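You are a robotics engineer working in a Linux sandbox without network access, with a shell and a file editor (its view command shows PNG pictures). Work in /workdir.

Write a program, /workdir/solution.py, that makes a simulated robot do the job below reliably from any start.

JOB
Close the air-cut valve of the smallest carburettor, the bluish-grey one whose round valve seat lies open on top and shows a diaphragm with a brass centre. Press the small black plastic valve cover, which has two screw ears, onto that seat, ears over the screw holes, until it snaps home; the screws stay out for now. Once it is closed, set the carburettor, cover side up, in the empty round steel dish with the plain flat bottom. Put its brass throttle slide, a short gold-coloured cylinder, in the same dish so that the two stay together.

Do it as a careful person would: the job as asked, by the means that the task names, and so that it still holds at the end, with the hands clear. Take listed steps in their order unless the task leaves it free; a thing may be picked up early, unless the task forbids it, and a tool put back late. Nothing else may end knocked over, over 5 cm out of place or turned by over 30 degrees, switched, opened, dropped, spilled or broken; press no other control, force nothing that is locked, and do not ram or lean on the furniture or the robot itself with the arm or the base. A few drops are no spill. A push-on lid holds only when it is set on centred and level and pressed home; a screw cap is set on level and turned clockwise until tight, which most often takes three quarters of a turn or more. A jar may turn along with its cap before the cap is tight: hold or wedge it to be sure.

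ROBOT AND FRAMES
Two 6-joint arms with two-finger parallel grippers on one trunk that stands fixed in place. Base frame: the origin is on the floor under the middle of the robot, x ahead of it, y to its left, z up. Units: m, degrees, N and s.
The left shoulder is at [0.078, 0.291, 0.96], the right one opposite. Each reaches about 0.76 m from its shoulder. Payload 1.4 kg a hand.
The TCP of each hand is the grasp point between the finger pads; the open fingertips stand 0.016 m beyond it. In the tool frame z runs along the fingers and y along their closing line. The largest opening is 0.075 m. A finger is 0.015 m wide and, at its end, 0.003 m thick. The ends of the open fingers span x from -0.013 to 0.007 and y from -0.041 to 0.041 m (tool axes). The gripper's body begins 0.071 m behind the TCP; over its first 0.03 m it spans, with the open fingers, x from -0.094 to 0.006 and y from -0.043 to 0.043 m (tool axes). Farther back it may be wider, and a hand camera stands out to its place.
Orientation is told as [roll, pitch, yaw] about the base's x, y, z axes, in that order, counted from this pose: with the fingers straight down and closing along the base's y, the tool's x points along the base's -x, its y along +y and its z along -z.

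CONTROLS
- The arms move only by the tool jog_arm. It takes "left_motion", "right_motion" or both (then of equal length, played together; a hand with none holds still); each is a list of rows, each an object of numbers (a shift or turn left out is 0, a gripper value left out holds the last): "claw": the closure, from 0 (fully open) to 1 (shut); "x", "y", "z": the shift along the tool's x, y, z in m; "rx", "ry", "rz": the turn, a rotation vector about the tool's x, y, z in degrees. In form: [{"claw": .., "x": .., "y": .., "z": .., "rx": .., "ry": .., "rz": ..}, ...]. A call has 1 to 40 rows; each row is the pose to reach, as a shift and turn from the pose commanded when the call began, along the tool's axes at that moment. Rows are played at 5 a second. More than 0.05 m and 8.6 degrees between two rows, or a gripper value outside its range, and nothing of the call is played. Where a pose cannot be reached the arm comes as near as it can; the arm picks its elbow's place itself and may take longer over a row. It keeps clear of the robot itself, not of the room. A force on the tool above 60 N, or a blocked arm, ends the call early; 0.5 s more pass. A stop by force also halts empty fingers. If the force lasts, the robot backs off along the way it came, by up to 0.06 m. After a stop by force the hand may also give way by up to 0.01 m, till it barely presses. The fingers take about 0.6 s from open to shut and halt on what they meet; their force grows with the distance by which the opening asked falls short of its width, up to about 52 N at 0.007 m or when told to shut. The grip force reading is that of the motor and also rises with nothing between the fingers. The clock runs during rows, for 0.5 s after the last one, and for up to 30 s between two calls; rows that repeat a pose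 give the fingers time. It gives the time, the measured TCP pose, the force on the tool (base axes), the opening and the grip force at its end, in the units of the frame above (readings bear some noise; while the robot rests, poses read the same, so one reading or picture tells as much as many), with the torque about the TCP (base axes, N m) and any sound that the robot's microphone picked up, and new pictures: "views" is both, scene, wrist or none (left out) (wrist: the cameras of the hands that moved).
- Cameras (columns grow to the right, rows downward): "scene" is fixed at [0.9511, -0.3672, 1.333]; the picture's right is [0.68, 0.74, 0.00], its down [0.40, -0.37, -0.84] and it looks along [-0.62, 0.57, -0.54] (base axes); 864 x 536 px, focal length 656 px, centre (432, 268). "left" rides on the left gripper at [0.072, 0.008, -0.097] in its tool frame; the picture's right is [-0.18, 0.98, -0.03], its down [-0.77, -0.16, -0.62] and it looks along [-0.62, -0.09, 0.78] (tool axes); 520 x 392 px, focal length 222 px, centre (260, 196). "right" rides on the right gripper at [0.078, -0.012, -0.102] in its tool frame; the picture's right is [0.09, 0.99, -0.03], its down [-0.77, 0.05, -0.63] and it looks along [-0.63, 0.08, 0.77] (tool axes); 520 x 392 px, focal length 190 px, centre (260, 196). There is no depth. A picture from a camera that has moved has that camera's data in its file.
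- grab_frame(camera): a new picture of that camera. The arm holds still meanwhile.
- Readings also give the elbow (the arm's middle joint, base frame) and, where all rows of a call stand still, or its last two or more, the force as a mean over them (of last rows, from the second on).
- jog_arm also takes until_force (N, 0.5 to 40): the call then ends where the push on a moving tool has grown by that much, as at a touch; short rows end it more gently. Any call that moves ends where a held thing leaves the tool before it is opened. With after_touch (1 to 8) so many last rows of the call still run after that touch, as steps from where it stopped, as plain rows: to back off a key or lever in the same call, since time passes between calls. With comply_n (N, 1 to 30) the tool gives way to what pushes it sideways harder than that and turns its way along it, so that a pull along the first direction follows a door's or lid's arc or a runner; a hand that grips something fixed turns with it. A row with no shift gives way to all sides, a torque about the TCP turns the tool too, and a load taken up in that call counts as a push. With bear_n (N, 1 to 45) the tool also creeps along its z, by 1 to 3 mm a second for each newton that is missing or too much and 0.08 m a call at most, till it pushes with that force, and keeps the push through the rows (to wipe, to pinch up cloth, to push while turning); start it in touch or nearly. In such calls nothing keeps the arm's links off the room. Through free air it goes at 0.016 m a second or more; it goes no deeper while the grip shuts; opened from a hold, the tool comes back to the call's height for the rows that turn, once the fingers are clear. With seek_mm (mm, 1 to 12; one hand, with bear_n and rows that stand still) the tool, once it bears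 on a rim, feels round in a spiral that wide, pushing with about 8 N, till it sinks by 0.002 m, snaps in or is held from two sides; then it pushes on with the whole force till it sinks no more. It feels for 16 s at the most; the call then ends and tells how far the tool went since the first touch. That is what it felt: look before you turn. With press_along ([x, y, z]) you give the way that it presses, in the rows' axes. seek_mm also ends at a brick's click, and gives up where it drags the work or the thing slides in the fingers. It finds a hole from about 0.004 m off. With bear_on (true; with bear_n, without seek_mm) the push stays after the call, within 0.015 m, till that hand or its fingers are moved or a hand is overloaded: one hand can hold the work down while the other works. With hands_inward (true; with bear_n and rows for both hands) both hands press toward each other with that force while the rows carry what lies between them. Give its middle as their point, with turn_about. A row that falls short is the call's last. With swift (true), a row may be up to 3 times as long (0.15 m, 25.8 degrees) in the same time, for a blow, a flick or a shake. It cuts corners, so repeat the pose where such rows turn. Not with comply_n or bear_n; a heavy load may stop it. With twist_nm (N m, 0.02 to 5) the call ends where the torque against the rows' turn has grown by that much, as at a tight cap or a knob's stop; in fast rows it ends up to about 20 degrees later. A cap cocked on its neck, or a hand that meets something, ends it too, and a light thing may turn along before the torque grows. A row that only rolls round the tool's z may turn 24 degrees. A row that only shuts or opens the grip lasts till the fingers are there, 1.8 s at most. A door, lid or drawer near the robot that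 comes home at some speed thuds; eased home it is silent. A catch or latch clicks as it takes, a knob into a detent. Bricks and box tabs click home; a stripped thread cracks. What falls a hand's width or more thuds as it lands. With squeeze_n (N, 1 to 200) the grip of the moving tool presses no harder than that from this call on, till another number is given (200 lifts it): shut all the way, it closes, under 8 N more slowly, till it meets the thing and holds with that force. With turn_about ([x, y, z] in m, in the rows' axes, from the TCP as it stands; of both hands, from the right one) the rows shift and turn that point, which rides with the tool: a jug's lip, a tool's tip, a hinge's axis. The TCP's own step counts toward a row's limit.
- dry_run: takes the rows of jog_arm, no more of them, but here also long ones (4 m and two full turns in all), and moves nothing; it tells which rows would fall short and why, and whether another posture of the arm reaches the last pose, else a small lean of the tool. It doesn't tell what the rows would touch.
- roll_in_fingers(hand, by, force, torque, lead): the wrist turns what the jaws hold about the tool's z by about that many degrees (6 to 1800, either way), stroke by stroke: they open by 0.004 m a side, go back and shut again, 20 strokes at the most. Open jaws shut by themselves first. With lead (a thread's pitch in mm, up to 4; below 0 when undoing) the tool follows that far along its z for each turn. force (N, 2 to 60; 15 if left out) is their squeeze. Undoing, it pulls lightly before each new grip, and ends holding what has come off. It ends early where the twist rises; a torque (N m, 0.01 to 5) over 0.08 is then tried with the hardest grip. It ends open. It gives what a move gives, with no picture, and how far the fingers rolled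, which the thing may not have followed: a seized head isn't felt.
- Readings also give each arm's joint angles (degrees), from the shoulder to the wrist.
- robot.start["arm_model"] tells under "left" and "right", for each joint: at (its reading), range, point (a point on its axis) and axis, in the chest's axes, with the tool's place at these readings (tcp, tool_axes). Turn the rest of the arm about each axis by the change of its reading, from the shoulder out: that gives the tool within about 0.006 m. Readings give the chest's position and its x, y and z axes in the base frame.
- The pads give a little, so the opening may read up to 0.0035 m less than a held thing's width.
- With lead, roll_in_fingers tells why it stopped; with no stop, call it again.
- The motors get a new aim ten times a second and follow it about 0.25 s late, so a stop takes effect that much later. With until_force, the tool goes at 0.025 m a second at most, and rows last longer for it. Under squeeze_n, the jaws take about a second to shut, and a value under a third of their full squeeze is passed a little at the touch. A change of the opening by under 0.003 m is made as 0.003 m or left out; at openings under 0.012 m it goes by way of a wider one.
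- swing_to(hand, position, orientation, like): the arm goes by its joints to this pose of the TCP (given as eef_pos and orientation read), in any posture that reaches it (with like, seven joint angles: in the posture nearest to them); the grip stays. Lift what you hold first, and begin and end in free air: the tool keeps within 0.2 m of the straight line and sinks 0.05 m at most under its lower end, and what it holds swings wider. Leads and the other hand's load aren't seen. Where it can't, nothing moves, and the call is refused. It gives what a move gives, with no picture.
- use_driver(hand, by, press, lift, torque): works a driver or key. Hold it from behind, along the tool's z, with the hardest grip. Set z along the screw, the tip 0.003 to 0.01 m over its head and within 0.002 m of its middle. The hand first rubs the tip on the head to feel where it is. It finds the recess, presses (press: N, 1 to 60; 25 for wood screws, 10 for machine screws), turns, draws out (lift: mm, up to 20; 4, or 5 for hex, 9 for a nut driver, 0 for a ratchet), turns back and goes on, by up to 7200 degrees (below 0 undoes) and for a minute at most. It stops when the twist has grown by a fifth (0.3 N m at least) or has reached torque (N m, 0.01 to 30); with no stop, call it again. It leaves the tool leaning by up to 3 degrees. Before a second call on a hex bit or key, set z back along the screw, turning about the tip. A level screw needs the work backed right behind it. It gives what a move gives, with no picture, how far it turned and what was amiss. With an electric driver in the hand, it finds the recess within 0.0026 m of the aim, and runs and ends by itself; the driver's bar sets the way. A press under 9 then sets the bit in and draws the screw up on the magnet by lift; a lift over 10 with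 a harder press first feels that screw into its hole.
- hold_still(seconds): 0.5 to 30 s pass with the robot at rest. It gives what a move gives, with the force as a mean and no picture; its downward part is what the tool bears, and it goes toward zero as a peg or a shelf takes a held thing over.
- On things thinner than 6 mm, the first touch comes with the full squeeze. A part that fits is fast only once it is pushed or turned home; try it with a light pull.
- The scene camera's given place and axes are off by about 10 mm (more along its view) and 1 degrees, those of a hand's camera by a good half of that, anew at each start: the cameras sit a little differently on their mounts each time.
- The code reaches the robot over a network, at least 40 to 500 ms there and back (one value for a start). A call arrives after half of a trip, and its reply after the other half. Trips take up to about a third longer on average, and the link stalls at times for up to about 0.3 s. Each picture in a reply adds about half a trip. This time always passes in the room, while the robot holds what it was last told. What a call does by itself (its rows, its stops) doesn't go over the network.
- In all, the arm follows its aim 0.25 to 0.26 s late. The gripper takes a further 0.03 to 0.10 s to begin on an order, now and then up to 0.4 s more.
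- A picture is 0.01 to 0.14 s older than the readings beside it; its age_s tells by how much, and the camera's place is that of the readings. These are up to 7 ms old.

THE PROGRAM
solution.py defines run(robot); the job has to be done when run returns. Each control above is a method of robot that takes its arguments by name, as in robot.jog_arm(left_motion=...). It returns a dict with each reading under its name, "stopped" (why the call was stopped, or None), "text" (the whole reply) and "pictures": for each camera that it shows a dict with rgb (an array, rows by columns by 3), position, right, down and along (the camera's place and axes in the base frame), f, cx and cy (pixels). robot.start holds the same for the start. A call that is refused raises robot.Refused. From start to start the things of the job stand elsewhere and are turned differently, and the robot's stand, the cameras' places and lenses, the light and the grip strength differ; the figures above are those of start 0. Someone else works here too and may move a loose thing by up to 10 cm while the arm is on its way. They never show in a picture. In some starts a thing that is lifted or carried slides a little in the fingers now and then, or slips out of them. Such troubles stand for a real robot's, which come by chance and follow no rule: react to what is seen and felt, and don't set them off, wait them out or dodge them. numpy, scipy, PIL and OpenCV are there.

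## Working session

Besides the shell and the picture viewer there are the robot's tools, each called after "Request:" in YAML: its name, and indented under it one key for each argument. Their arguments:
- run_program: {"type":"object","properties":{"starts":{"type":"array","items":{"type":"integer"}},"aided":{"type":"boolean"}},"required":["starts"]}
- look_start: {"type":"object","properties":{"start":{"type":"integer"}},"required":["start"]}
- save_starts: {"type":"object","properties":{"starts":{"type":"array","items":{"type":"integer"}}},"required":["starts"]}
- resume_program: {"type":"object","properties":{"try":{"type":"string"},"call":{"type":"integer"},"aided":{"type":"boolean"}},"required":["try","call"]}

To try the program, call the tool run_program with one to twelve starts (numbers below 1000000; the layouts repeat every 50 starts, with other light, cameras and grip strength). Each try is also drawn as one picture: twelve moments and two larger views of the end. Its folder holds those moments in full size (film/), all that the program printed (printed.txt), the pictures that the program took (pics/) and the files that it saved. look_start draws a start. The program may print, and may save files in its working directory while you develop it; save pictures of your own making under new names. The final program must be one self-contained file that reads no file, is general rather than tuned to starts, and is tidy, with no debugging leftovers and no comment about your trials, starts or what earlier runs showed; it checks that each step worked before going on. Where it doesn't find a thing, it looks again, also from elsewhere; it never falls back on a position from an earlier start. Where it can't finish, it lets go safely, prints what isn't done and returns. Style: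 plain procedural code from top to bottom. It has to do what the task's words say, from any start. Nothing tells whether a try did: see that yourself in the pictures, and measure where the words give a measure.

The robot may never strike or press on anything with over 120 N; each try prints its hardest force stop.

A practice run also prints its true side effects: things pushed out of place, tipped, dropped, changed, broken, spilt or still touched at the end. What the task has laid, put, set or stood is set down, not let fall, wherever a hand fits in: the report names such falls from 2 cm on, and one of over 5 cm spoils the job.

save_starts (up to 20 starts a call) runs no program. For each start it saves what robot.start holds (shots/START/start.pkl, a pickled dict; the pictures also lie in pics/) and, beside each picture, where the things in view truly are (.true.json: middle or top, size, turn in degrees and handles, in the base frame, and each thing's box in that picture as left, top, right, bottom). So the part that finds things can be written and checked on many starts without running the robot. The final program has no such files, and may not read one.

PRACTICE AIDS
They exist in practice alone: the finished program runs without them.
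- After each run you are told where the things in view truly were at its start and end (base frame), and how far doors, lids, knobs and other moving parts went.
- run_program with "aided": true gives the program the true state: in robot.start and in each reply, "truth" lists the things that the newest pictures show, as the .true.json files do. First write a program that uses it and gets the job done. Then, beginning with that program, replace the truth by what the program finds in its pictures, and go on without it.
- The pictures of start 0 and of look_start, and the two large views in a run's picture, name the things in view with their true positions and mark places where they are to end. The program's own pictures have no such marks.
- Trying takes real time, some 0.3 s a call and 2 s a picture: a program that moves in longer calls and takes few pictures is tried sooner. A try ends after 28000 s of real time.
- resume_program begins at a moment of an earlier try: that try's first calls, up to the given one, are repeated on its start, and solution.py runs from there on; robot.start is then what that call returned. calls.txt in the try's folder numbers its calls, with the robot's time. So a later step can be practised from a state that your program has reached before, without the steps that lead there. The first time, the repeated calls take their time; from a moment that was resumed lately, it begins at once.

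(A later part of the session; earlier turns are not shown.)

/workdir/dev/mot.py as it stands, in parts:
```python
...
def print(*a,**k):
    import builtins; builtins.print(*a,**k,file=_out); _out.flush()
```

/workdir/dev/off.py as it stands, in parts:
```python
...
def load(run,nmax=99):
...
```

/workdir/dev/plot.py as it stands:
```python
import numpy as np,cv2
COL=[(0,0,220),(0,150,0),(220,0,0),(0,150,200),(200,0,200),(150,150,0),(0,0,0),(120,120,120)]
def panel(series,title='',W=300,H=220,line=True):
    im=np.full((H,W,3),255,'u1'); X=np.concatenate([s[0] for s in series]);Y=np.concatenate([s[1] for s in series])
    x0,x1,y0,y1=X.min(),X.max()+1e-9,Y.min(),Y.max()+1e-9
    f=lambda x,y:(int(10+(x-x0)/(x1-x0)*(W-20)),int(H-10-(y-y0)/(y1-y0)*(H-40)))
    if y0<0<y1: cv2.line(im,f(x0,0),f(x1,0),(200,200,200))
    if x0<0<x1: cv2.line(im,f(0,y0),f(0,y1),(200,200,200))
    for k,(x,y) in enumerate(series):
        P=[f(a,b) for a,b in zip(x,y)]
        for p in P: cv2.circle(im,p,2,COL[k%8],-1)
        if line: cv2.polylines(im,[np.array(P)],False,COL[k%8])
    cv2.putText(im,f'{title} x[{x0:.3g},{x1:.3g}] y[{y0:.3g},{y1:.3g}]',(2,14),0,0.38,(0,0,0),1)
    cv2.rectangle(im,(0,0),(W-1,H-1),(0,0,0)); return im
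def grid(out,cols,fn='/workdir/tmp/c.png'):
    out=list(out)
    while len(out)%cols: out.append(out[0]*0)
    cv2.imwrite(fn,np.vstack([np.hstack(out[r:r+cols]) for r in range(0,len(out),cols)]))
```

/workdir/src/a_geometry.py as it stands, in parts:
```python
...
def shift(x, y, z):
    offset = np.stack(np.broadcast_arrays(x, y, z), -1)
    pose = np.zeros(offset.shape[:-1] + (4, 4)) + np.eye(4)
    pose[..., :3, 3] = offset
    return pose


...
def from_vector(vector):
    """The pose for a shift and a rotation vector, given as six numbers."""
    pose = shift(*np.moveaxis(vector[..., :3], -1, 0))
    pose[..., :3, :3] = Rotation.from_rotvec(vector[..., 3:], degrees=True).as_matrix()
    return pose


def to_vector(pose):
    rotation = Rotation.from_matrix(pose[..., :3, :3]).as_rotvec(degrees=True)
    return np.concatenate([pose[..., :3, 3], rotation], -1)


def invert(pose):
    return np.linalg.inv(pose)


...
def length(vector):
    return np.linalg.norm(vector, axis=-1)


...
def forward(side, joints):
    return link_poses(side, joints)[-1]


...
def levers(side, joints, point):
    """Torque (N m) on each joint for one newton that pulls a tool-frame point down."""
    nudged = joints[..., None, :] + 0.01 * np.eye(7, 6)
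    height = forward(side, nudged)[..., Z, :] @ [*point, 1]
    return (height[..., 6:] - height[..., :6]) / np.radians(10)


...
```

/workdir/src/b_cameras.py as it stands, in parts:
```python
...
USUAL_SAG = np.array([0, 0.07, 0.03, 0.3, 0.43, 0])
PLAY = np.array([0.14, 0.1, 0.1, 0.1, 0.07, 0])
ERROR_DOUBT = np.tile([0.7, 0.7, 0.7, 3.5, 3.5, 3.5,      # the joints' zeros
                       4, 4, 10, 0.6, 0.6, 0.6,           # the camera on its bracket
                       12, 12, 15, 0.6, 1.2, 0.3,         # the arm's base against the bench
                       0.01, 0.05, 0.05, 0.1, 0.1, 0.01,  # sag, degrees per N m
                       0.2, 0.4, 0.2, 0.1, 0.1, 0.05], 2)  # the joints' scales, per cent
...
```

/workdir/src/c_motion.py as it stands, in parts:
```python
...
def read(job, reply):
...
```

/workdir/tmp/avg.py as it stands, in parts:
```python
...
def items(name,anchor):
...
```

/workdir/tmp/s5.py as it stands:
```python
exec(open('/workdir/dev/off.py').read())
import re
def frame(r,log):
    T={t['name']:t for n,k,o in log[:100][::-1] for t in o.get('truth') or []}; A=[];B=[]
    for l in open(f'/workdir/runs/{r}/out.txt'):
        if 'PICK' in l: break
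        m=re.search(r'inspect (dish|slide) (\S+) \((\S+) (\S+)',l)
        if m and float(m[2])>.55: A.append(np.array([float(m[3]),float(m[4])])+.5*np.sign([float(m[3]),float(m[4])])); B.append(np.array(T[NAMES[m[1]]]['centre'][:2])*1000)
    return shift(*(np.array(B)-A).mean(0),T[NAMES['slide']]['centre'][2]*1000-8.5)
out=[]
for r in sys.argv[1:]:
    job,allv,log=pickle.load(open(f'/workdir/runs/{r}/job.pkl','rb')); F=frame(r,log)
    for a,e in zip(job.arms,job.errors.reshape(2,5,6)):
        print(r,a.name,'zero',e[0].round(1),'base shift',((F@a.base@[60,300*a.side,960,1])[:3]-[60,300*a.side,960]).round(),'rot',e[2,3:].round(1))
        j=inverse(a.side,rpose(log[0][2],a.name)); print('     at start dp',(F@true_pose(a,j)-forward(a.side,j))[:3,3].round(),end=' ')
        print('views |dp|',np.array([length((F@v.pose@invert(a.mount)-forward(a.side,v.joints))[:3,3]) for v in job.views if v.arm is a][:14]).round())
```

```bash
cd /workdir && cat src/e_looking.py src/f_planning.py
```

```text
# ---------------------------------------------------------------- looking

def look(job, arm):
    """Take a hand's picture, and learn from it where the hand truly is."""
    view = add_view(job, job.robot.grab_frame(camera=arm.name)['pictures'][arm.name], arm)
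    calibrate(job, 2)
    arm.trim = view.pose @ invert(view.given)
    return view


def look_over(job):
    view = make_view(job.robot.grab_frame(camera='scene')['pictures']['scene'])
    view.pose = job.views[0].pose
    blank_out(view, [part for arm in job.arms for part in arm_parts(arm)])
    return view


def viewpoints(job, arm, target, nearest, farthest, height):
    """Reachable tool poses from which a point shows beside the fingers, with their joint angles."""
    def spread(low, high):
        return job.random.uniform(low, high, 12000)

    sight = turn(Y, spread(-26, -12)) @ turn(X, spread(-22, 22)) @ shift(0, 0, spread(nearest, farthest))
    seen_at = arm.mount[:3, 3] + sight[:, :3, 3]
    poses = (shift(*target) @ turn(Z, spread(-180, 180)) @ turn(Y, 180 - spread(-30, 50))
             @ turn(X, spread(-40, 40)) @ shift(*-seen_at.T))
    joints = inverse(arm.side, invert(arm.base) @ poses)
    reachable = np.minimum(joint_margin(joints), body_margin(arm.side, joints)) > 8
    poses, joints = poses[reachable], joints[reachable]
    x, y, z = (apply(poses, hand_points(OPEN)) * [1, arm.side, 1]).min(1).T
    clear = (x > 170) & (y > -280) & (z > height)
    return poses[clear], joints[clear]


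def look_at(job, target, distance, earlier=()):
    """Look at a point from as steeply above as a hand can, and not from where earlier views did."""
    options = []
    for arm in job.arms:
        poses, _ = viewpoints(job, arm, target, distance, distance + 250, TRAVEL_HEIGHT)
        sight = (poses @ arm.mount)[:, :3, 3] - target
        way = sight / length(sight)[:, None]
        cost = length(sight) / way[:, Z] ** 1.5 * (1.25 if arm.parked else 1)
        for view in earlier:
            other = view.pose[:3, 3] - target
            cost *= 1 + np.exp(-length(way - other / length(other)) ** 2 / 0.1)
        options += zip(cost, [arm] * len(cost), poses)
    if not options:
        return look_over(job)
    _, arm, pose = min(options, key=lambda option: option[0])
    call_up(job, arm)
    travel(job, arm, pose)
    return look(job, arm)


def overview(job):
    """Take fresh pictures from above, each time from other places, till they cover the bench."""
    map_bench(job)
    job.overview = [look_over(job)]
    unseen = job.bench & (FROM_SHOULDER < 730)
    for side in (1, -1):
        for _ in range(7):
            need = blur(unseen, 12) * (CHART[..., Y] * side > 0)
            if need.max() < 0.3:
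                break
            target = job.random.choice(CHART[need > 0.9 * need.max()])
            job.overview.append(look_at(job, target, 280))
            seen = cv2.erode(sharpness(job.overview[-1], CHART), np.ones((7, 7))) > 0.1
            unseen &= ~seen & (length(CHART - target) > 60)


def inspect(job, thing, guess):
    """Look at a place closely from two sides, for a thing in each of its guises."""
    target, views = (*guess[:2], thing.level + footing(job, thing, guess)), []
    for _ in range(2):
        views.append(look_at(job, target, max(150, 2.8 * thing.size), views))
    finds = []
    for looks in thing.guises:
        thing.looks = looks
        finds.append((*recognise(job, views, thing, guess), looks, views))
    return best(finds)


def locate(job, thing):
    """Find a thing where it was last, or else by searching the bench."""
    for attempt in range(3):
        if attempt or not job.overview:
            overview(job)
        finds, looks = [], thing.looks
        for guess in search(job, job.overview, thing)[:3] if thing.place is None else [thing.place]:
            finds.append(inspect(job, thing, guess))
            if finds[-1][0] > thing.sure:
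                break
        thing.score, thing.place, thing.looks, thing.views = best(finds)
        thing.known = thing.score > 0.82 * thing.sure
        if thing.known:
            return
        thing.place, thing.looks = None, looks
    raise Trouble(f'the {thing.name} is not to be found')


def take_stock(job):
    """Find whatever isn't known for sure, and see whether the cover lies on the seat."""
    for thing in job.things:
        if thing is job.cover and job.carb.looks is CARB_CLOSED:
            seat = resting(job, job.carb) @ COVER_HOME
            thing.score, place = refine(job.carb.views, thing, place_of(seat), seat[Z, 3] + 1)
            thing.place = None if job.snapped else place
        elif not thing.known:
            locate(job, thing)
    job.snapped &= job.carb.looks is CARB_CLOSED


def watch_dish(job, arm):
    """Take pictures with a hand and of the scene, and see that they don't show the dish elsewhere."""
    views, dish = [look(job, arm), look_over(job)], job.dish
    finds = []
    for view in views:
        blank_out(view, [apply(tool_pose(arm), part) for part in arm.holding])
        finds.append(refine([view], dish, match([view], dish, dish.place, 112, np.zeros(1), 4)[1]))
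    score, place = best(finds)
    if score > 0.72 * dish.sure and apart(place, dish.place) > 15:
        dish.place = place
        raise Trouble('the dish has been moved')
    return views


def confirm(job, arm, thing):
    """Make sure that a thing is still in its place; a clear, steep look also refines that place.

    A place that was doubted once and then borne out by close looks isn't doubted again.
    """
    views, height = watch_dish(job, arm), footing(job, thing, thing.place)
    finds = [refine([view], thing, thing.place, height) for view in views]
    there = any(score > 0.5 * thing.sure and apart(place, thing.place) < 6 for score, place in finds)
    if not there and apart(thing.doubted, thing.place) > 4:
        thing.doubted = thing.place
        raise Trouble(f'the {thing.name} may have been moved')
    score, place = finds[0]
    sight = views[0].pose[:3, 3] - (*place[:2], height + thing.level)
    if score > 0.82 * thing.score and sight[Z] > 0.65 * length(sight) and thing is not job.dish:
        thing.place = place


def survey(job):
    """Show each hand's camera the bench from many postures, and calibrate from these pictures."""
    scene = add_view(job, job.robot.grab_frame(camera='scene')['pictures']['scene'])
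    marks = scene.marks[length(scene.marks) < 800]
    middle = np.median(marks, 0) if len(marks) > 50 else (500, 0)
    for arm in job.arms:
        poses, joints = viewpoints(job, arm, (*middle, 0), 200, 480, TRAVEL_HEIGHT + 20)
        if len(poses) < 20:
            continue
        call_up(job, arm)
        novelty = np.full(len(poses), 1e3)
        distance = length((poses @ arm.mount)[:, :3, 3] - (*middle, 0))
        for width in (OPEN, OPEN, OPEN, 26, 26, 26, 26, OPEN, OPEN, OPEN):
            choice = np.argmax(novelty / distance)
            novelty = np.minimum(novelty, length((joints - joints[choice]) * [2, 1, 1, 1, 1, 0.6]))
            if abs(arm.width - width) > 3:
                set_fingers(job, arm, width)
            travel(job, arm, poses[choice])
            find_fingertips(add_view(job, job.robot.grab_frame(camera=arm.name)['pictures'][arm.name], arm))
        park(job, arm)
    calibrate(job, 12)
    scene.given, scene.slip, scene.doubt = scene.pose, np.zeros(6), scene.doubt / 1000
    job.surveyed = True


def begin(robot):
    job = Record(robot=robot, arms=[], views=[], links=[], errors=np.zeros(len(ERROR_DOUBT)),
                 snapped=False, surveyed=False, stage=0, setbacks=0, overview=[], things=make_things(), random=np.random.default_rng(0))
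    job.dish, job.carb, job.cover, job.slide = job.things
    for name, side in (('left', 1), ('right', -1)):
        pose = read_pose(robot.start, name)
        joints = inverse(side, pose)
        job.arms.append(Record(
            name=name, side=side, joints=joints, aim=joints, command=joints, lead=np.zeros(6), load=0, holding=[], parked=False,
            given_mount=invert(pose) @ camera_pose(robot.start['pictures'][name]), trim=np.eye(4),
            base=shift(0, 0, -ROUGH_BENCH), zero=0, scale=0, sag=0))
    read(job, robot.start)
    return job


# ---------------------------------------------------------------- planning

HOP_COST = 2.0
APPROACH = shift(0, 0, -55)


def clearance(job, points, *ignored):
    """The least gap between each set of points and the things or the robot's own cross-bar.

    A set whose first point is in the dish is kept within the dish's wall, any other outside it.
    """
    gap = np.maximum(points[..., X] - 140, points[..., Z] - 130)
    for thing in others(job, *ignored):
        local = apply(invert(resting(job, thing)), points)
        if thing is job.dish:
            out = length(local[..., :2]) - np.interp(local[..., Z], (DISH_FLOOR, 42), (62, 72))
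            out = np.where(out[..., :1] < 0, np.maximum(-out, out - 14), out - 4)
            gap = np.minimum(gap, np.maximum(out, local[..., Z] - 42))
        else:
            for part in thing.parts:
                gap = np.minimum(gap, np.maximum(part.min(0) - local, local - part.max(0)).max(-1))
    return gap.min(-1)


def strain(arm, poses):
    """How awkward tool poses are for an arm; infinite where it can't reach them."""
    joints = inverse(arm.side, invert(arm.base) @ poses) - arm.zero
    margin = np.minimum(joint_margin(joints), body_margin(arm.side, joints))
    cost = (np.maximum(50 - joints[..., 2], 0) / 30) ** 2 + (np.maximum(15 - margin, 0) / 12) ** 2
    return np.where(margin > 3, cost, np.inf)


def efforts(job, thing, poses, *ignored, room=0, grips=None):
    """Cost of picking up or setting down a thing: a row for each arm and grip, a column for each pose."""
    table = []
    for arm, grip in product(job.arms, grips or thing.grips):
        tool = poses @ grip.pose
        cost = grip.cost / 2 + strain(arm, tool) * (5 if grip.presses else 1)
        usable = np.isfinite(cost)
        tool = tool[usable]
        points = hand_points(grip.width + room if room else grip.opening)
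        low = points[apply(grip.pose, points)[:, Z] < 60]
        gap = clearance(job, apply(tool, low), thing, *ignored)
        cost[usable] += np.where(gap > -3, (np.maximum(9 - gap, 0) / 6) ** 2, np.inf)
        cost[usable] += strain(arm, tool @ APPROACH) / 5
        cost[usable] += np.minimum(strain(arm, raised(tool, 55)) / 5, 2)
        table.append(cost)
    return np.array(table)


def from_clutter(job):
    """A map of the distance to whatever lies on the bench and has no part in the job."""
    clutter = blur(chart(job.overview, 'edges', 0), 3) > 0.2
    clutter |= cv2.dilate(chart(job.overview, 'warmth', 0), np.ones((19, 19))) < 0.15
    for thing in others(job):
        clutter &= apart(CHART, thing.place) > thing.size + 30
    return cv2.distanceTransform(np.uint8(~clutter), cv2.DIST_L2, 3) * CHART_STEP


def resting_poses(job, thing):
    """Where a thing is, followed by some poses on clear bench where it could be put meanwhile."""
    free = (job.from_edge > 0.8 * thing.size + 14) & (from_clutter(job) > thing.size + 40)
    free &= (FROM_SHOULDER < 640) & (CHART[..., X] > 220) & (apart(CHART, thing.place) < 500)
    for other in others(job, thing):
        free &= apart(CHART, other.place) > thing.size + other.size + 20
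    places = np.repeat(CHART[free], 6, axis=0)
    draw = np.maximum(np.repeat(FROM_SHOULDER[free], 6), 450) - job.random.gumbel(0, 100, len(places))
    places = places[np.argsort(draw)[:2000]]
    places[:, 2] = job.random.uniform(-180, 180, len(places))
    return np.vstack([[resting(job, thing)], pose_of(places)])


def cost_to_go(table, arrival):
    """Least cost from each pose, where ending in a pose has its own cost of arrival."""
    cost = arrival
    for _ in range(3):
        cost = np.minimum(cost, HOP_COST + (table + (table + cost).min(1)[:, None]).min(0))
    return cost


def next_hop(job, thing, poses, table, arrival):
    """Arm, grip and goal of the next move from the first pose; None where no move helps."""
    way = length(poses[:, :3, 3] - poses[0, :3, 3]) / 500
    total = HOP_COST + table[:, :1] + table + way + cost_to_go(table, arrival)
    if total.min() >= arrival[0]:
        return None
    row, column = np.unravel_index(total.argmin(), total.shape)
    return *list(product(job.arms, thing.grips))[row], poses[column]


def slide_goals(job):
    """Poses for the slide in the dish beside the carburettor's flange, and their efforts."""
    poses = np.array([pose_of((*job.dish.place[:2], job.carb.place[2] + bearing), DISH_FLOOR + above)
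                      @ shift(out, 0, 0) @ turn(Z, yaw) for bearing, out, yaw, above
                      in product(range(150, 241, 15), (37, 44), (60, 90, 120), (2, 9))])
    gap = clearance(job, apply(poses, SLIDE_PART[::5]), job.slide)
    cost = (np.maximum(8 - gap, 0) / 3) ** 2 + (poses[:, Z, 3] - DISH_FLOOR) / 6
    return poses[gap > 1], efforts(job, job.slide, poses[gap > 1], room=5) + cost[gap > 1]


def carb_goals(job):
    """Poses for the carburettor in the dish; their efforts count that of adding the slide."""
    poses = np.array([pose_of((*job.dish.place[:2], yaw)) @ shift(*aside, DISH_FLOOR)
                      for yaw, aside in product(range(0, 360, 20), ((14, 2), (8, -4)))])
    table, place = efforts(job, job.carb, poses, room=6), job.carb.place
    for column in np.flatnonzero(np.isfinite(table.min(0))):
        job.carb.place = place_of(poses[column])
        table[:, column] += slide_goals(job)[1].min(initial=12)
    job.carb.place = place
    return poses, table


def plan_to_dish(job, thing):
    goals, last = carb_goals(job) if thing is job.carb else slide_goals(job)
    poses = resting_poses(job, thing)
    table = np.hstack([efforts(job, thing, poses), last])
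    arrival = np.r_[np.full(len(poses), np.inf), np.zeros(len(goals))]
    return next_hop(job, thing, np.vstack([poses, goals]), table, arrival)


def pressing_efforts(job, carb_poses):
    """Cost of pressing the cover home, for each arm and grip and each pose of the carburettor."""
    seats = carb_poses @ COVER_HOME
    return np.array([(grip.cost if grip.presses else np.inf) + 6 * strain(arm, seats @ grip.pose)
                     + strain(arm, raised(seats, 55) @ grip.pose)
                     for arm, grip in product(job.arms, job.cover.grips)])


def plan_closing(job):
    """The thing to move next on the way to a closed valve, and its hop; a goal of None is the seat."""
    carb_poses, cover_poses = resting_poses(job, job.carb), resting_poses(job, job.cover)
    pressing = pressing_efforts(job, carb_poses)
    start = np.r_[0, np.full(len(cover_poses) - 1, np.inf)]
    table = efforts(job, job.cover, cover_poses)
    unhindered = efforts(job, job.cover, cover_poses, job.carb)
    if np.isinf(unhindered[:, 0].min()):
        return job.cover, None
    here, elsewhere = ((pressing + (costs + cost_to_go(costs, start)).min(1)[:, None]).min(0)
                       for costs in (table, unhindered))
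    moving = efforts(job, job.carb, carb_poses)
    onward = cost_to_go(moving, np.minimum((moving + carb_goals(job)[1].min(1)[:, None]).min(0), 30))
    hop = next_hop(job, job.carb, carb_poses, moving, np.r_[here[0], elsewhere[1:]] + 0.7 * onward)
    if hop or np.isinf(here[0]):
        return job.carb, hop
    direct = table + pressing[:, :1]
    arm, grip = list(product(job.arms, job.cover.grips))[direct[:, 0].argmin()]
    return job.cover, next_hop(job, job.cover, cover_poses, table, direct.min(0)) or (arm, grip, None)


def plan_drag(job):
    """Arm, hold and goal for dragging a carburettor that is too far off to be lifted."""
    start, handles = resting(job, job.carb), carb_handles()
    moves = np.vstack([np.zeros(3), job.random.uniform(-1, 1, (400, 3)) * (45, 45, 30)])
    swept = start @ pose_of(np.linspace(0, moves, 4)[1:])
    gap = clearance(job, apply(swept, np.vstack(CARB_PARTS)), job.carb).min(0)
    ends = cell(swept[-1, :, :3, 3])
    gap = np.minimum(gap, np.minimum(job.from_edge, from_clutter(job))[ends] - job.carb.size)
    goals = swept[-1, gap >= min(gap[0], 8)]
    table = efforts(job, job.carb, goals, grips=handles)
    lifting = np.minimum(efforts(job, job.carb, goals).min(0), 8)
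    total = table[:, :1] + table + lifting + length(abs(goals[:, :2, 3]) - (60, 300)) / 30
    if np.isinf(total.min()):
        raise Trouble('the carburettor is out of reach')
    row, column = np.unravel_index(total.argmin(), total.shape)
    return *list(product(job.arms, handles))[row], goals[column]
```

```bash
cd /workdir && cat src/g_handling.py src/z_run.py dev/tail.py
```

```text
# ---------------------------------------------------------------- handling

def holds(arm, grip):
    return abs(arm.width - grip.width) < grip.slack


def pick(job, thing, arm, grip):
    """Take a thing and lift it a little; gives the tool's pose in the thing's frame."""
    grip.cost += 0.6  # should this try fail, the next one leans toward another grip
    call_up(job, arm)
    set_fingers(job, arm, OPEN)
    travel(job, arm, raised(resting(job, thing), 25) @ grip.pose @ APPROACH)
    confirm(job, arm, thing)
    pose = resting(job, thing) @ grip.pose
    set_fingers(job, arm, grip.opening)
    move(job, arm, pose @ APPROACH)
    near = pose @ shift(0, 0, -36 if thing is job.carb else -8)
    move(job, arm, near)
    settle(job, arm, near, 1.5)
    move(job, arm, pose, 3)
    settle(job, arm, pose, 0.6 if grip.presses else 1.3)
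    if grip.bears:
        move(job, arm, raised(pose, -0.5), press=grip.bears)
    held = invert(resting(job, thing)) @ tool_pose(arm)
    set_fingers(job, arm, 0, squeeze_n=60)
    if not holds(arm, grip):
        let_go(job, arm, grip.opening)
        raise Trouble(f'the fingers missed the {thing.name}')
    held = held @ shift(0, (invert(held) @ grip.pose)[Y, 3], 0)
    arm.load, arm.holding = thing.weight, [apply(invert(held), part) for part in thing.parts]
    return held


def let_go(job, arm, opening):
    """Open the fingers and draw them back the way they point."""
    arm.load, arm.holding = 0, []
    set_fingers(job, arm, opening)
    pose = tool_pose(arm)
    move(job, arm, raised(pose, 6) @ shift(0, 0, -12), 3)
    move(job, arm, raised(pose, 25) @ APPROACH)


def carry(job, thing, arm, held, goal):
    """Bring a held thing over a goal, keeping it level and low, but above what lies on the way."""
    joints = np.linspace(arm.joints, joints_for(arm, goal @ held), 30)
    places = np.array([place_of(pose) for pose in arm.trim @ true_pose(arm, joints) @ invert(held)])
    room = 24 if thing is job.carb else 15
    levels = np.arange(room, TRAVEL_HEIGHT + 10, 3)
    poses = pose_of(places, levels[:, None])
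    clear = clearance(job, apply(poses, np.vstack(thing.parts)[::3]), thing) >= room
    clear &= clearance(job, apply(poses @ held, hand_points(arm.width)), thing) >= 12
    clear &= (levels[:, None] > 60) | (from_clutter(job)[cell(places)] > thing.size + 15)
    needed = np.where(clear, room, levels[:, None] + 3).max(0)
    heights = np.max(needed - np.maximum(apart(places, places[:, None]) - 20, 0), 1)
    path = pose_of(places, heights) @ held
    move(job, arm, path[0], 5)
    settle(job, arm, path[0], 3)
    follow(job, arm, joints_for(arm, path), 10)


def set_down(job, thing, arm, held, goal):
    """Lower a held thing onto a goal beneath it, and let go once it has got there.

    One that has tilted in the fingers touches early; an eased grip lets it right itself.
    """
    pose = goal @ held
    settle(job, arm, raised(pose, tool_pose(arm)[Z, 3] - pose[Z, 3]), 3)
    move(job, arm, raised(pose, 12), 5)
    settle(job, arm, raised(pose, 12), 2.5)
    bottom = raised(pose, footing(job, thing, place_of(goal)) - goal[Z, 3] - 1)
    move(job, arm, bottom, 2, press=arm.load + 0.5)
    short = tool_pose(arm)[Z, 3] - pose[Z, 3]
    if short > 10 + thing.size / 5:
        raise Trouble(f'something is in the way of the {thing.name}')
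    arm.load = 0
    if thing.weight or short > 4:
        set_fingers(job, arm, 0, squeeze_n=8)
        move(job, arm, bottom, press=3)
    follow(job, arm, arm.joints, 2)
    thing.place = place_of(goal)
    let_go(job, arm, arm.width + (8 if goal[Z, 3] else 16))


def put_aside(job, thing, arm, grip, held):
    """Set a thing down on clear bench nearby; if it has slipped out, note where."""
    if arm.width < 5:
        thing.place = place_of(tool_pose(arm) @ invert(held))
        return
    poses = resting_poses(job, thing)
    cost = efforts(job, thing, poses, grips=[grip])[0 if arm.side > 0 else 1]
    cost += apart(poses[:, :3, 3], tool_pose(arm)[:3, 3]) / 100
    cost[0] += 20
    carry(job, thing, arm, held, poses[cost.argmin()])
    set_down(job, thing, arm, held, poses[cost.argmin()])


def transfer(job, thing, arm, grip, goal):
    held = pick(job, thing, arm, grip)
    try:
        carry(job, thing, arm, held, goal)
        if goal[Z, 3]:
            confirm(job, arm, job.dish)
        else:
            watch_dish(job, arm)
        set_down(job, thing, arm, held, goal)
    except Trouble:
        put_aside(job, thing, arm, grip, held)
        raise


def drag(job, arm, handle, goal):
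    held = pick(job, job.carb, arm, handle)
    arm.load = 0
    move(job, arm, goal @ held, 2)
    job.carb.place = place_of(tool_pose(arm) @ invert(held))
    follow(job, arm, arm.joints, 2)
    let_go(job, arm, handle.opening)


# ---------------------------------------------------------------- closing the valve

def measure_hold(job, arm, held):
    """Hold the cover over plain bench beside the seat, and see how it sits in the fingers."""
    over_seat = raised(resting(job, job.carb) @ COVER_HOME, 18)
    poses = over_seat @ shift(*np.vstack([disc(0, 0, 50, 0), disc(0, 0, 80, 0)]).T)
    eye = (held @ arm.mount)[:3, 3]
    behind = apply(poses, np.linspace(0, -eye * over_seat[Z, 3] / eye[Z], 8))
    cost = (np.maximum(40 - clearance(job, behind, job.cover), 0) + strain(arm, poses @ held)
            + length(poses[:, :3, 3] - over_seat[:3, 3]) / 10)
    move(job, arm, poses[cost.argmin()] @ held)
    view = look(job, arm)
    expected = tool_pose(arm) @ invert(held)
    score, place = refine([view], job.cover, place_of(expected), expected[Z, 3])
    if score < 0.5:
        raise Trouble('the valve cover has shifted in the fingers')
    if abs(wrap(place[2] - place_of(expected)[2])) < 6:  # less than a half-hidden cover can show
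        place[2] = place_of(expected)[2]
    return invert(pose_of(place) @ invert(pose_of(place_of(expected))) @ expected) @ tool_pose(arm)


def press_cover(job, arm, held):
    """Press the held cover onto the seat, with small turns and shifts in turn, till it snaps home."""
    move(job, arm, raised(resting(job, job.carb) @ COVER_HOME, 55) @ held)
    confirm(job, arm, job.carb)
    home = resting(job, job.carb) @ COVER_HOME
    move(job, arm, raised(home, 12) @ held)
    for aside in (0, 0, 0), (0, 0, 3.5), (0, 0, -3.5), (2, 0, 0), (-1, 1.7, 0), (-1, -1.7, 0):
        pose = home @ pose_of(aside) @ held
        move(job, arm, raised(pose, 5), 3)
        settle(job, arm, raised(pose, 5), 0.5)
        move(job, arm, raised(pose, -1), 1.5, press=1.5)
        for force in (4, 8):
            move(job, arm, raised(pose, -1), press=force)
            if job.snapped:
                follow(job, arm, arm.joints, 2, press=1)
                let_go(job, arm, arm.width + 10)
                return
    move(job, arm, raised(home, 18) @ held, 3)
    raise Trouble("the valve cover didn't snap home")


def fit_cover(job, arm, grip):
    held = pick(job, job.cover, arm, grip)
    job.carb.looks = CARB_OPEN
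    try:
        carry(job, job.cover, arm, held, resting(job, job.carb) @ COVER_HOME)
        held = measure_hold(job, arm, held)
        press_cover(job, arm, held)
    except Trouble:
        put_aside(job, job.cover, arm, grip, held)
        raise


# ---------------------------------------------------------------- the job

STAGES = ['closing the valve', 'setting the carburettor in the dish', 'adding the throttle slide']
MOST_STEPS, MOST_SETBACKS = 36, 9


def advance(job):
    """See how the work stands and make the next move, if one is left."""
    if not job.surveyed:
        stand_back(job)
        survey(job)
    job.dish.known &= not job.snapped
    take_stock(job)
    if not job.snapped:
        job.stage, (thing, hop) = 0, plan_closing(job)
    elif not footing(job, job.carb, job.carb.place):
        job.stage, thing, hop = 1, job.carb, plan_to_dish(job, job.carb)
    elif not footing(job, job.slide, job.slide.place):
        job.stage, thing, hop = 2, job.slide, plan_to_dish(job, job.slide)
    else:
        job.stage = len(STAGES)
        return
    thing.known = job.carb.known = False
    if hop is None and thing is job.carb:
        drag(job, *plan_drag(job))
    elif hop is None:
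        raise Trouble(f'the {thing.name} is out of reach')
    elif hop[2] is None:
        fit_cover(job, *hop[:2])
    else:
        transfer(job, thing, *hop)


def stand_back(job):
    """Take both hands away from the work, empty and open."""
    for arm in job.arms:
        if not arm.parked:
            if arm.holding or tool_pose(arm)[Z, 3] < TRAVEL_HEIGHT:
                let_go(job, arm, 1.3 * arm.width)
            park(job, arm)
            set_fingers(job, arm, OPEN)


def attempt(job, step):
    """Tells whether a step went well; after a setback, everything has to be looked at again."""
    try:
        step(job)
    except (Trouble, job.robot.Refused) as trouble:
        print(f'Setback: {trouble}')
        job.setbacks += 1
        for thing in job.things:
            thing.known = False
        return False
    return True


def run(robot):
    job = begin(robot)
    for _ in range(MOST_STEPS):
        if not attempt(job, advance):
            attempt(job, stand_back)
        if job.stage == len(STAGES) or job.setbacks > MOST_SETBACKS:
            break
    if not attempt(job, stand_back):
        attempt(job, stand_back)
    left = STAGES[job.stage:]
    print('Not done: ' + ', '.join(left) if left else 'Done')

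# ======== development only
import pickle, time, traceback, builtins
np.set_printoptions(linewidth=200,precision=2,suppress=True)
_out=open('out.txt','w'); DBG={'log':[],'truth':{},'n':0,'t':0}
def dbg(*a):
    builtins.print(DBG['n'],*a,file=_out); _out.flush()
class Spy:
    def __init__(s,r):
        s.r=r; s.start=r.start; s.Refused=r.Refused; s.note('start',{},r.start)
    def note(s,n,k,o):
        DBG['log'].append((n,k,{a:b for a,b in o.items() if a!='pictures'})); DBG['t']=o.get('t',DBG['t'])
        for t in o.get('truth') or []: DBG['truth'][t['name']]=t
        if 't' in o: DBG['last']=o
        ex=[l for l in o['text'].split('\n') if l and not l.startswith(('left_','right_','chest','t:','truth','right joints','left joints','stops so far'))]
        if n not in('start','grab_frame') and (ex or o.get('stopped')): dbg('   >>',n,o.get('stopped'),str(ex)[:300])
    def __getattr__(s,n):
        def f(**k):
            o=getattr(s.r,n)(**k); DBG['n']+=1; s.note(n,k,o); return o
        return f
_make_view=make_view; ALLV=[]
def make_view(picture,arm=None):
    for w in [w for w in ALLV[2:] if not w.arm and not any(w is u for u in DBG["job"].overview+[u for t in DBG["job"].things for u in getattr(t,"views",[])])][:-3]:
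        for k in ("grey","warmth","free","tone","edges"):
            if not any(w is u for u in DBG["job"].views): vars(w).pop(k,None)
    v=_make_view(picture,arm); v.rgb=picture['rgb']; v.truth=dict(DBG['truth']); v.n=DBG['n']; ALLV.append(v); return v
_begin=begin
def begin(robot):
    DBG['job']=_begin(robot); return DBG['job']
_run=run
def run(robot):
    t0=time.process_time()
    try: _run(Spy(robot))
    except Exception: dbg(traceback.format_exc()); builtins.print('CRASH',traceback.format_exc()[-300:])
    finally:
        import resource; dbg('cpu %d'%(time.process_time()-t0),'sim %d'%DBG['t'],'MB',resource.getrusage(0).ru_maxrss//1024)
        job=DBG['job']; job.robot=None
        for v in ALLV:
            for k in ('grey','warmth','free','looks','tone','edges'): vars(v).pop(k,None)
        job.links=np.array(job.links,'f4')
        keep=Record(**{k:v for k,v in vars(job).items() if k in('arms','views','links','errors','misfit')})
        pickle.dump((keep,ALLV,DBG['log']),open('job.pkl','wb'))
def _gs(g):
    z=g.pose[:3,2]; y=g.pose[:3,1]; h=np.degrees(np.arctan2(-y[0],y[1])); return 'w%d h%d l%d'%(g.width,round(h),round(np.degrees(np.arcsin(z[0]*np.cos(np.radians(h))+z[1]*np.sin(np.radians(h))))))
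def _f(a): return '('+' '.join('%.1f'%x for x in np.ravel(a))+')'
def _wrap(name,before=None,after=None):
    f=globals().get(name)
    if f is None: return
    def g(*a,**k):
        s=before(*a,**k) if before else None
        try: r=f(*a,**k)
        except Trouble as t:
            if not getattr(t,'told',0): t.told=1; dbg('!! TROUBLE',name,t)
            raise
        if after: after(r,s,*a,**k)
        return r
    globals()[name]=g
_wrap('refine',None,lambda r,s,*a,**k: DBG.setdefault('ref',[]).append(r))
_wrap('inspect',None,lambda r,s,job,th,guess: dbg('inspect',th.name[-5:]+'*'*(r[2] is CARB_CLOSED),'%.2f'%r[0],'(%d %d %d)'%(*r[1][:2],wrap(r[1][2])),'moved %.1f'%length((r[1]-guess)[:2])))
_wrap('overview',lambda job: dbg('overview'))
def _look_after(r,s,job,arm): DBG['jump']=_f((tool_pose(arm)-s)[:3,3])+' n%d'%sum(l[0]==len(job.views)-1 for l in job.links)
_wrap('look',lambda job,arm: tool_pose(arm),_look_after)
_confirm=confirm
def confirm(job,arm,th):
    DBG['ref']=[]; p=th.place
    try: _confirm(job,arm,th)
    finally: dbg(' confirm',th.name[-5:],*['%.2f %s'%(r[0],_f(r[1]-p)) for r in DBG['ref'][2:]],'D',*['%.2f/%d'%(r[0],apart(r[1],job.dish.place)) for r in DBG['ref'][:2]],'jump',DBG['jump'])
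_wrap('pick',lambda job,th,arm,g: dbg('PICK',th.name[-5:],arm.name,_gs(g)),lambda r,s,job,th,arm,g: dbg(' held',_f(to_vector(r@invert(g.pose))),'w%.1f'%arm.width,'bend%d'%arm.joints[2]))
_wrap('set_down',lambda job,th,arm,held,goal: dbg(' set_down',_f(place_of(goal)),'z%d'%goal[2,3],'from z%d'%(tool_pose(arm)@invert(held))[2,3],'load%.1f'%arm.load,'w%.1f'%arm.width) or DBG.update(want=goal@held,held=held))
_wrap('let_go',lambda job,arm,o: dbg(' let_go w%.1f'%arm.width,_f(to_vector(DBG['held']@invert(DBG.pop('want'))@tool_pose(arm)@invert(DBG['held']))) if 'want' in DBG else ''))
_wrap('measure_hold',None,lambda r,s,job,arm,held: dbg(' in hand %.2f'%DBG['ref'][-1][0],_f(to_vector(held@invert(r))),'w%.1f'%arm.width))
_wrap('press_cover',lambda job,arm,held: DBG.update(held=held))
def _move_after(r,s,job,arm,pose,pace=8,press=0):
    if press>=1.5 and not arm.load: dbg('  press',press,_f(to_vector(invert(resting(job,job.carb)@COVER_HOME)@tool_pose(arm)@invert(DBG['held']))),'bend%d'%arm.joints[2],job.snapped)
_wrap('move',None,_move_after)
_wrap('drag',lambda job,arm,h,goal: dbg('DRAG to',_f(place_of(goal))))
for _n in ('carry','locate','fit_cover','advance'): _wrap(_n)
```

```bash
cd /workdir && cat tmp/s6.py; cat tmp/s4.py; ls tmp | head -100; ls runs | tail -20
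```

```text
exec(open('/workdir/tmp/s5.py').read().split('out=[]')[0])
D={}
for arg in sys.argv[1:]:
    r,k=arg.split(':'); job,allv,log=pickle.load(open(f'/workdir/runs/{r}/job.pkl','rb')); a=job.arms[int(k)]; F=frame(r,log)
    L=job.links; job.links=[tuple(l) for l in job.links.astype(float)]
    for v in job.views:
        if v.arm is a: v.doubt=np.repeat([8,2.],3)
    calibrate(job,6); print(arg,job.errors.reshape(2,5,6)[int(k),:3].round(1).tolist()); D[arg]=[]
    for i,v in enumerate(job.views):
        n=(L[:,:2]==i).sum()
        if v.arm is not a or n<250: continue
        T=F@v.pose@invert(a.mount); R=forward(a.side,v.joints); D[arg].append((a.side,v.joints,T,v.n))
        if v.n<(400 if len(D)==1 else 0): print(v.n,v.joints.round(),'dq',(inverse(a.side,T)-v.joints).round(1),'dp',(T-R)[:3,3].round(),'dr',to_vector(turn(Z,-v.joints[0])@T@invert(R)@turn(Z,v.joints[0]))[3:].round(1),'slip',(turn(Z,-v.joints[0])[:3,:3]@(v.pose@invert(a.mount)-v.given@invert(a.mount))[:3,3]).round(1))
pickle.dump(D,open('tmp/loose.pkl','wb'))
exec(open('/workdir/dev/off.py').read())
K=5
ED=ERROR_DOUBT.reshape(2,30); EX=np.tile([6,6,6,1,1,1],K); ERROR_DOUBT=np.hstack([ED,np.tile(EX,(2,1))]).ravel()
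def true_pose(arm,joints):
    q=np.moveaxis(joints+joint_errors(arm,joints),-1,0); e=from_vector(arm.extra)
    return (arm.base@shift(60,300*arm.side,960)@turn(Z,q[0])@shift(20,0,0)@turn(Y,q[1])@shift(0,0,UPPER_ARM)@e[0]@turn(Y,q[2])@shift(0,0,FOREARM)@e[1]
       @turn(Y,q[3]+ELBOW_KINK)@shift(0,0,WRIST)@e[2]@turn(X,q[4])@e[3]@turn(Z,q[5])@shift(44,0,166.3)@e[4])
def adopt(job, errors):
    job.errors = errors
    for arm, (zero, mount, base, sag, scale,*extra) in zip(job.arms, errors.reshape(2, 5+K, 6)):
        arm.extra=np.array(extra)
        arm.zero, arm.sag, arm.scale = zero, sag + USUAL_SAG, scale / 100
        arm.mount = arm.given_mount @ from_vector(mount)
        arm.base = shift(450, 0, 100) @ from_vector(base) @ shift(-450, 0, -100 - ROUGH_BENCH)
        views = [view for view in job.views if view.arm is arm]
        joints = np.reshape([view.joints for view in views], (-1, 6))
        for view, pose in zip(views, true_pose(arm, joints) @ arm.mount): view.given = pose
    poses = np.array([view.given for view in job.views]) @ from_vector(np.array([view.slip for view in job.views]))
    for view, pose in zip(job.views, poses): view.pose = pose
    return poses
for r in sys.argv[1:]:
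    job,allv,log=pickle.load(open(f'/workdir/runs/{r}/job.pkl','rb'))
    job.links=[tuple(l) for l in job.links.astype(float)[::2]]
    job.errors=np.hstack([job.errors.reshape(2,30),np.zeros((2,6*K))]).ravel(); job.views[0].doubt=np.repeat([14,.8],3)
    calibrate(job,6)
    for a,e in zip(job.arms,job.errors.reshape(2,-1,6)):
        d=np.array([length((v.pose@invert(a.mount)-v.given@invert(a.mount))[:3,3]) for v in job.views if v.arm is a] or [0])
        print(r,a.name,f'rms{np.sqrt((d**2).mean()):.1f} max{d.max():.1f}','z',e[0].round(1),'b',e[2].round(1),'\n    ',*e[5:].round(1))
avg.py
ba_012_start0.pkl
ba_012_start1.pkl
ba_012_start14.pkl
ba_012_start2.pkl
ba_012_start21.pkl
ba_012_start26.pkl
ba_012_start5.pkl
ba_012_start7.pkl
c.png
c1.png
carbviews.pkl
carve.py
carve2.py
cq.py
crops.py
d1.py
e.py
ext.py
ext2.py
f1.py
f2.py
f3.py
f4.py
f5.py
hd.py
it_carburettor.pkl
it_cover.pkl
job0.pkl
job1.pkl
job14.pkl
job2.pkl
job21.pkl
job26.pkl
job5.pkl
job7.pkl
jobx0.pkl
jobx1.pkl
jobx14.pkl
jobx2.pkl
jobx21.pkl
jobx26.pkl
jobx5.pkl
jobx7.pkl
k1.py
k2.pkl
k2.py
k3.py
k4.py
l0.py
l1.py
l2.py
l3.py
l4.py
layouts.pkl
loose.pkl
m0.png
m1.png
m2.png
m3.png
p1.py
poses.pkl
q1.py
q10.py
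q11.py
q12.py
q13.py
q14.py
q2.py
q3.py
q4.py
q5.py
q6.py
q7.py
q8.py
q9.py
s1.py
s2.py
s3.py
s4.py
s5.py
s6.py
t.py
top.py
v.py
vol.pkl
z2.py
z_probe.py
026_start37
026_start39
026_start6
026_start9
027_start2
027_start22
027_start27
027_start28
027_start37
027_start9
028_start28
029_start28
030_start37
031_start37
032_start10
032_start16
032_start19
032_start4
032_start78
032_start87
```

```bash
cd /workdir && cat dev/off.py; cat tmp/s5.py; cat > tmp/u1.py <<'E'
exec(open('/workdir/dev/off.py').read())
from scipy.optimize import least_squares
D=pickle.load(open('tmp/loose.pkl','rb'))
for key,L in D.items():
    side=L[0][0]; Q=np.array([l[1] for l in L]); T=np.array([l[2] for l in L]); N=np.array([l[3] for l in L])
    w=12*levers(side,Q,(-30,0,-100))
    def model(p):
        zero,mount,base,sag,scale=p[:30].reshape(5,6)
        q=Q+zero+scale/100*(Q-[0,35,60,55,0,0])+(sag+USUAL_SAG)*w+PLAY*np.tanh(w/.05)
        return shift(450,0,880)@from_vector(base)@shift(-450,0,-880)@forward(side,q)@from_vector(mount)
    def res(p,dz):
        M=model(p); e=np.c_[(M-T)[:,:3,3],to_vector(invert(T)@M)[:,3:]*4]
        d=ERROR_DOUBT[:30].copy(); d[:3]=dz
        return np.r_[e.ravel(),p/d*.5]
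    for dz in (.7,20):
        s=least_squares(res,np.zeros(30),args=(dz,)); e=s.fun[:-30].reshape(-1,6)
        print(key,len(Q),dz,'rms',np.sqrt((e**2).mean(0)).round(2),'max %.1f'%length(e[:,:3]).max(),s.x.reshape(5,6).round(2).tolist())
E
python tmp/u1.py
```

```text
import sys,pickle,glob,time; sys.path.insert(0,'/workdir/dev')
for f in sorted(glob.glob('/workdir/src/[a-y]*.py')): exec(compile(open(f).read(),f,'exec'))
from plot import grid,panel
np.set_printoptions(linewidth=220,precision=2,suppress=True)
def rpose(o,h):
    T=shift(*np.multiply(o[h+'_eef_pos'],1000)); T[:3,:3]=Rotation.from_euler('xyz',o[h+'_orientation'],degrees=True).as_matrix(); return T@turn(Y,180)
def load(run,nmax=99):
    log=pickle.load(open(f'/workdir/runs/{run}/log.pkl','rb')); s=log[0][2]
    job=Record(views=[],links=[],errors=np.zeros(len(ERROR_DOUBT)),random=np.random.default_rng(0))
    job.arms=[Record(name=h,side=sd,given_mount=invert(rpose(s,h))@camera_pose(s['pictures'][h])) for h,sd in (('left',1),('right',-1))]
    for a in job.arms: a.mount=a.given_mount
    truth={}
    for i,(n,k,o) in enumerate(log):
        for t in o.get('truth') or []: truth[t['name']]=t
        for a in job.arms:
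            if a.name+'_eef_pos' in o: a.joints=inverse(a.side,rpose(o,a.name)); a.width=o[a.name+'_gripper_width']*1000
        for c,p in o['pictures'].items():
            if (i==0 and c!='scene') or len(job.views)>=nmax or (c=='scene' and job.views): continue
            v=add_view(job,p,{a.name:a for a in job.arms}.get(c)); v.truth=dict(truth); v.rgb=p['rgb']
            if v.arm and v.width>20: find_fingertips(v)
    return job
def from_above(v,im,c,half,step,h=0.): return sample(v,im,level_grid(c,half,step,h))
def refill(v):
    pic=dict(rgb=v.rgb,f=v.focal,cx=v.centre[0]+.5,cy=v.centre[1]+.5,position=[0,0,0],right=[1,0,0],down=[0,1,0],along=[0,0,1])
    a=None
    if v.arm: a=Record(joints=v.joints,width=v.width,mount=v.arm.mount)
    w=make_view(pic,a)
    for k in ('grey','warmth','free','tone','edges'): setattr(v,k,getattr(w,k))
    if not v.arm: blank_out(v,[p for s in (1,-1) for p in arm_parts(Record(side=s,joints=np.array([40.*s,0,72,84,0,0])))])
    return v
def loadjob(run,marks=False):
    job,allv,log=pickle.load(open(f'/workdir/runs/{run}/job.pkl','rb')); job.random=np.random.default_rng(0)
    job.links=[tuple(l) for l in job.links.astype(float)]
    for v in allv:
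        refill(v)
        if marks and hasattr(v,'marks'): find_marks(v)
    job.all=allv; job.log=log
    return job
def bgr(v): return np.ascontiguousarray(np.asarray(v.rgb,'u1')[...,::-1])
def label(im,t,c=(0,255,255)):
    im=np.ascontiguousarray(im); cv2.putText(im,t,(3,13),0,0.45,(0,0,0),3); cv2.putText(im,t,(3,13),0,0.45,c,1); return im
NAMES=dict(carb='small carburettor',cover='black valve cover',dish='steel parts dish',slide='brass throttle slide')
def tplace(v,k):
    t=v.truth.get(NAMES[k]); 
    return None if t is None else np.array([t['centre'][0]*1000,t['centre'][1]*1000,t['yaw']])
exec(open('/workdir/dev/off.py').read())
import re
def frame(r,log):
    T={t['name']:t for n,k,o in log[:100][::-1] for t in o.get('truth') or []}; A=[];B=[]
    for l in open(f'/workdir/runs/{r}/out.txt'):
        if 'PICK' in l: break
        m=re.search(r'inspect (dish|slide) (\S+) \((\S+) (\S+)',l)
        if m and float(m[2])>.55: A.append(np.array([float(m[3]),float(m[4])])+.5*np.sign([float(m[3]),float(m[4])])); B.append(np.array(T[NAMES[m[1]]]['centre'][:2])*1000)
    return shift(*(np.array(B)-A).mean(0),T[NAMES['slide']]['centre'][2]*1000-8.5)
out=[]
for r in sys.argv[1:]:
    job,allv,log=pickle.load(open(f'/workdir/runs/{r}/job.pkl','rb')); F=frame(r,log)
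    for a,e in zip(job.arms,job.errors.reshape(2,5,6)):
        print(r,a.name,'zero',e[0].round(1),'base shift',((F@a.base@[60,300*a.side,960,1])[:3]-[60,300*a.side,960]).round(),'rot',e[2,3:].round(1))
        j=inverse(a.side,rpose(log[0][2],a.name)); print('     at start dp',(F@true_pose(a,j)-forward(a.side,j))[:3,3].round(),end=' ')
        print('views |dp|',np.array([length((F@v.pose@invert(a.mount)-forward(a.side,v.joints))[:3,3]) for v in job.views if v.arm is a][:14]).round())
032_start87:1 19 0.7 rms [2.45 1.9  0.75 0.95 0.8  1.36] max 8.0 [[-0.73, -0.17, -2.38, 9.84, -1.57, -0.22], [-0.96, 0.16, -0.48, 0.2, 0.04, -0.01], [24.43, -3.68, -13.75, -0.01, -0.63, -0.04], [0.0, -0.0, -0.07, -0.01, 0.1, 0.0], [0.01, 0.2, -0.28, 0.03, -0.06, -0.01]]
032_start87:1 19 20 rms [2.42 1.91 0.76 0.95 0.81 1.38] max 7.8 [[-0.85, -0.1, -2.73, 10.04, -1.57, -0.23], [-0.97, 0.16, -0.53, 0.2, 0.04, -0.01], [23.6, -2.85, -14.56, -0.01, -0.63, 0.09], [0.0, -0.01, -0.04, -0.02, 0.09, 0.0], [-0.01, 0.32, -0.2, 0.02, -0.06, -0.01]]
026_start39:0 28 0.7 rms [1.71 1.32 0.59 0.76 0.62 0.72] max 4.8 [[0.7, 0.06, -2.66, 7.51, -1.08, -2.14], [-0.36, -0.1, -1.61, 0.06, -0.02, -0.06], [15.14, -4.06, -11.31, -0.09, -0.82, 0.1], [-0.0, -0.01, -0.05, 0.31, -0.09, 0.0], [0.55, 0.82, 0.09, 0.02, 0.06, -0.03]]
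026_start39:0 28 20 rms [1.7  1.33 0.59 0.76 0.61 0.72] max 4.7 [[0.81, 0.17, -2.99, 7.68, -1.09, -2.15], [-0.35, -0.1, -1.56, 0.06, -0.02, -0.06], [14.3, -4.79, -11.74, -0.09, -0.83, -0.03], [0.0, -0.02, -0.01, 0.29, -0.09, 0.0], [0.52, 0.94, 0.17, 0.02, 0.06, -0.03]]
023_start13:1 8 0.7 rms [1.11 0.34 0.59 0.34 0.41 0.22] max 2.1 [[0.4, -0.74, 0.82, -6.67, -0.26, 2.5], [-0.95, 0.27, -1.32, -0.06, 0.22, 0.07], [-20.4, -8.54, 6.48, -0.17, -0.19, 0.04], [0.0, 0.0, -0.0, -0.04, 0.01, 0.0], [0.31, 0.33, -0.11, 0.01, -0.02, -0.02]]
023_start13:1 8 20 rms [1.06 0.37 0.58 0.36 0.44 0.19] max 2.0 [[0.49, -0.97, 1.18, -6.92, -0.26, 2.54], [-0.98, 0.27, -1.36, -0.06, 0.23, 0.07], [-19.65, -9.07, 6.55, -0.21, -0.11, -0.03], [-0.0, 0.01, -0.01, -0.04, 0.01, 0.0], [0.35, 0.24, -0.17, 0.01, -0.01, -0.02]]
032_start16:1 34 0.7 rms [1.56 0.72 0.75 0.43 0.44 0.34] max 7.9 [[-0.31, 0.27, 0.32, -4.31, -2.32, -3.7], [-1.56, 0.12, -2.52, 0.18, -0.14, -0.11], [-10.71, -0.83, 7.2, 0.15, -0.87, -0.09], [0.0, -0.03, 0.0, -0.08, 0.02, 0.0], [0.02, 0.0, -0.54, -0.09, -0.04, -0.05]]
032_start16:1 34 20 rms [1.56 0.72 0.75 0.43 0.44 0.34] max 7.9 [[-0.37, 0.28, 0.34, -4.32, -2.32, -3.7], [-1.56, 0.12, -2.52, 0.18, -0.14, -0.11], [-10.99, -0.45, 7.28, 0.16, -0.87, -0.03], [-0.0, -0.03, 0.0, -0.08, 0.02, 0.0], [0.02, -0.01, -0.54, -0.09, -0.04, -0.05]]
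027_start9:1 16 0.7 rms [0.74 0.37 0.42 0.25 0.24 0.18] max 2.6 [[0.17, 0.03, 0.22, -4.96, 0.74, -2.63], [-0.97, 0.15, -2.36, -0.09, -0.22, -0.08], [-17.39, 2.31, 7.21, -0.15, -0.77, -0.03], [0.0, 0.03, 0.0, -0.1, 0.02, 0.0], [-0.06, -0.03, -0.01, 0.04, -0.01, -0.03]]
027_start9:1 16 20 rms [0.74 0.37 0.42 0.25 0.24 0.18] max 2.6 [[0.2, 0.03, 0.25, -4.98, 0.74, -2.63], [-0.96, 0.15, -2.36, -0.09, -0.22, -0.08], [-17.22, 2.11, 7.3, -0.15, -0.77, -0.07], [-0.0, 0.03, -0.0, -0.09, 0.02, 0.0], [-0.06, -0.04, -0.01, 0.04, -0.01, -0.03]]
```

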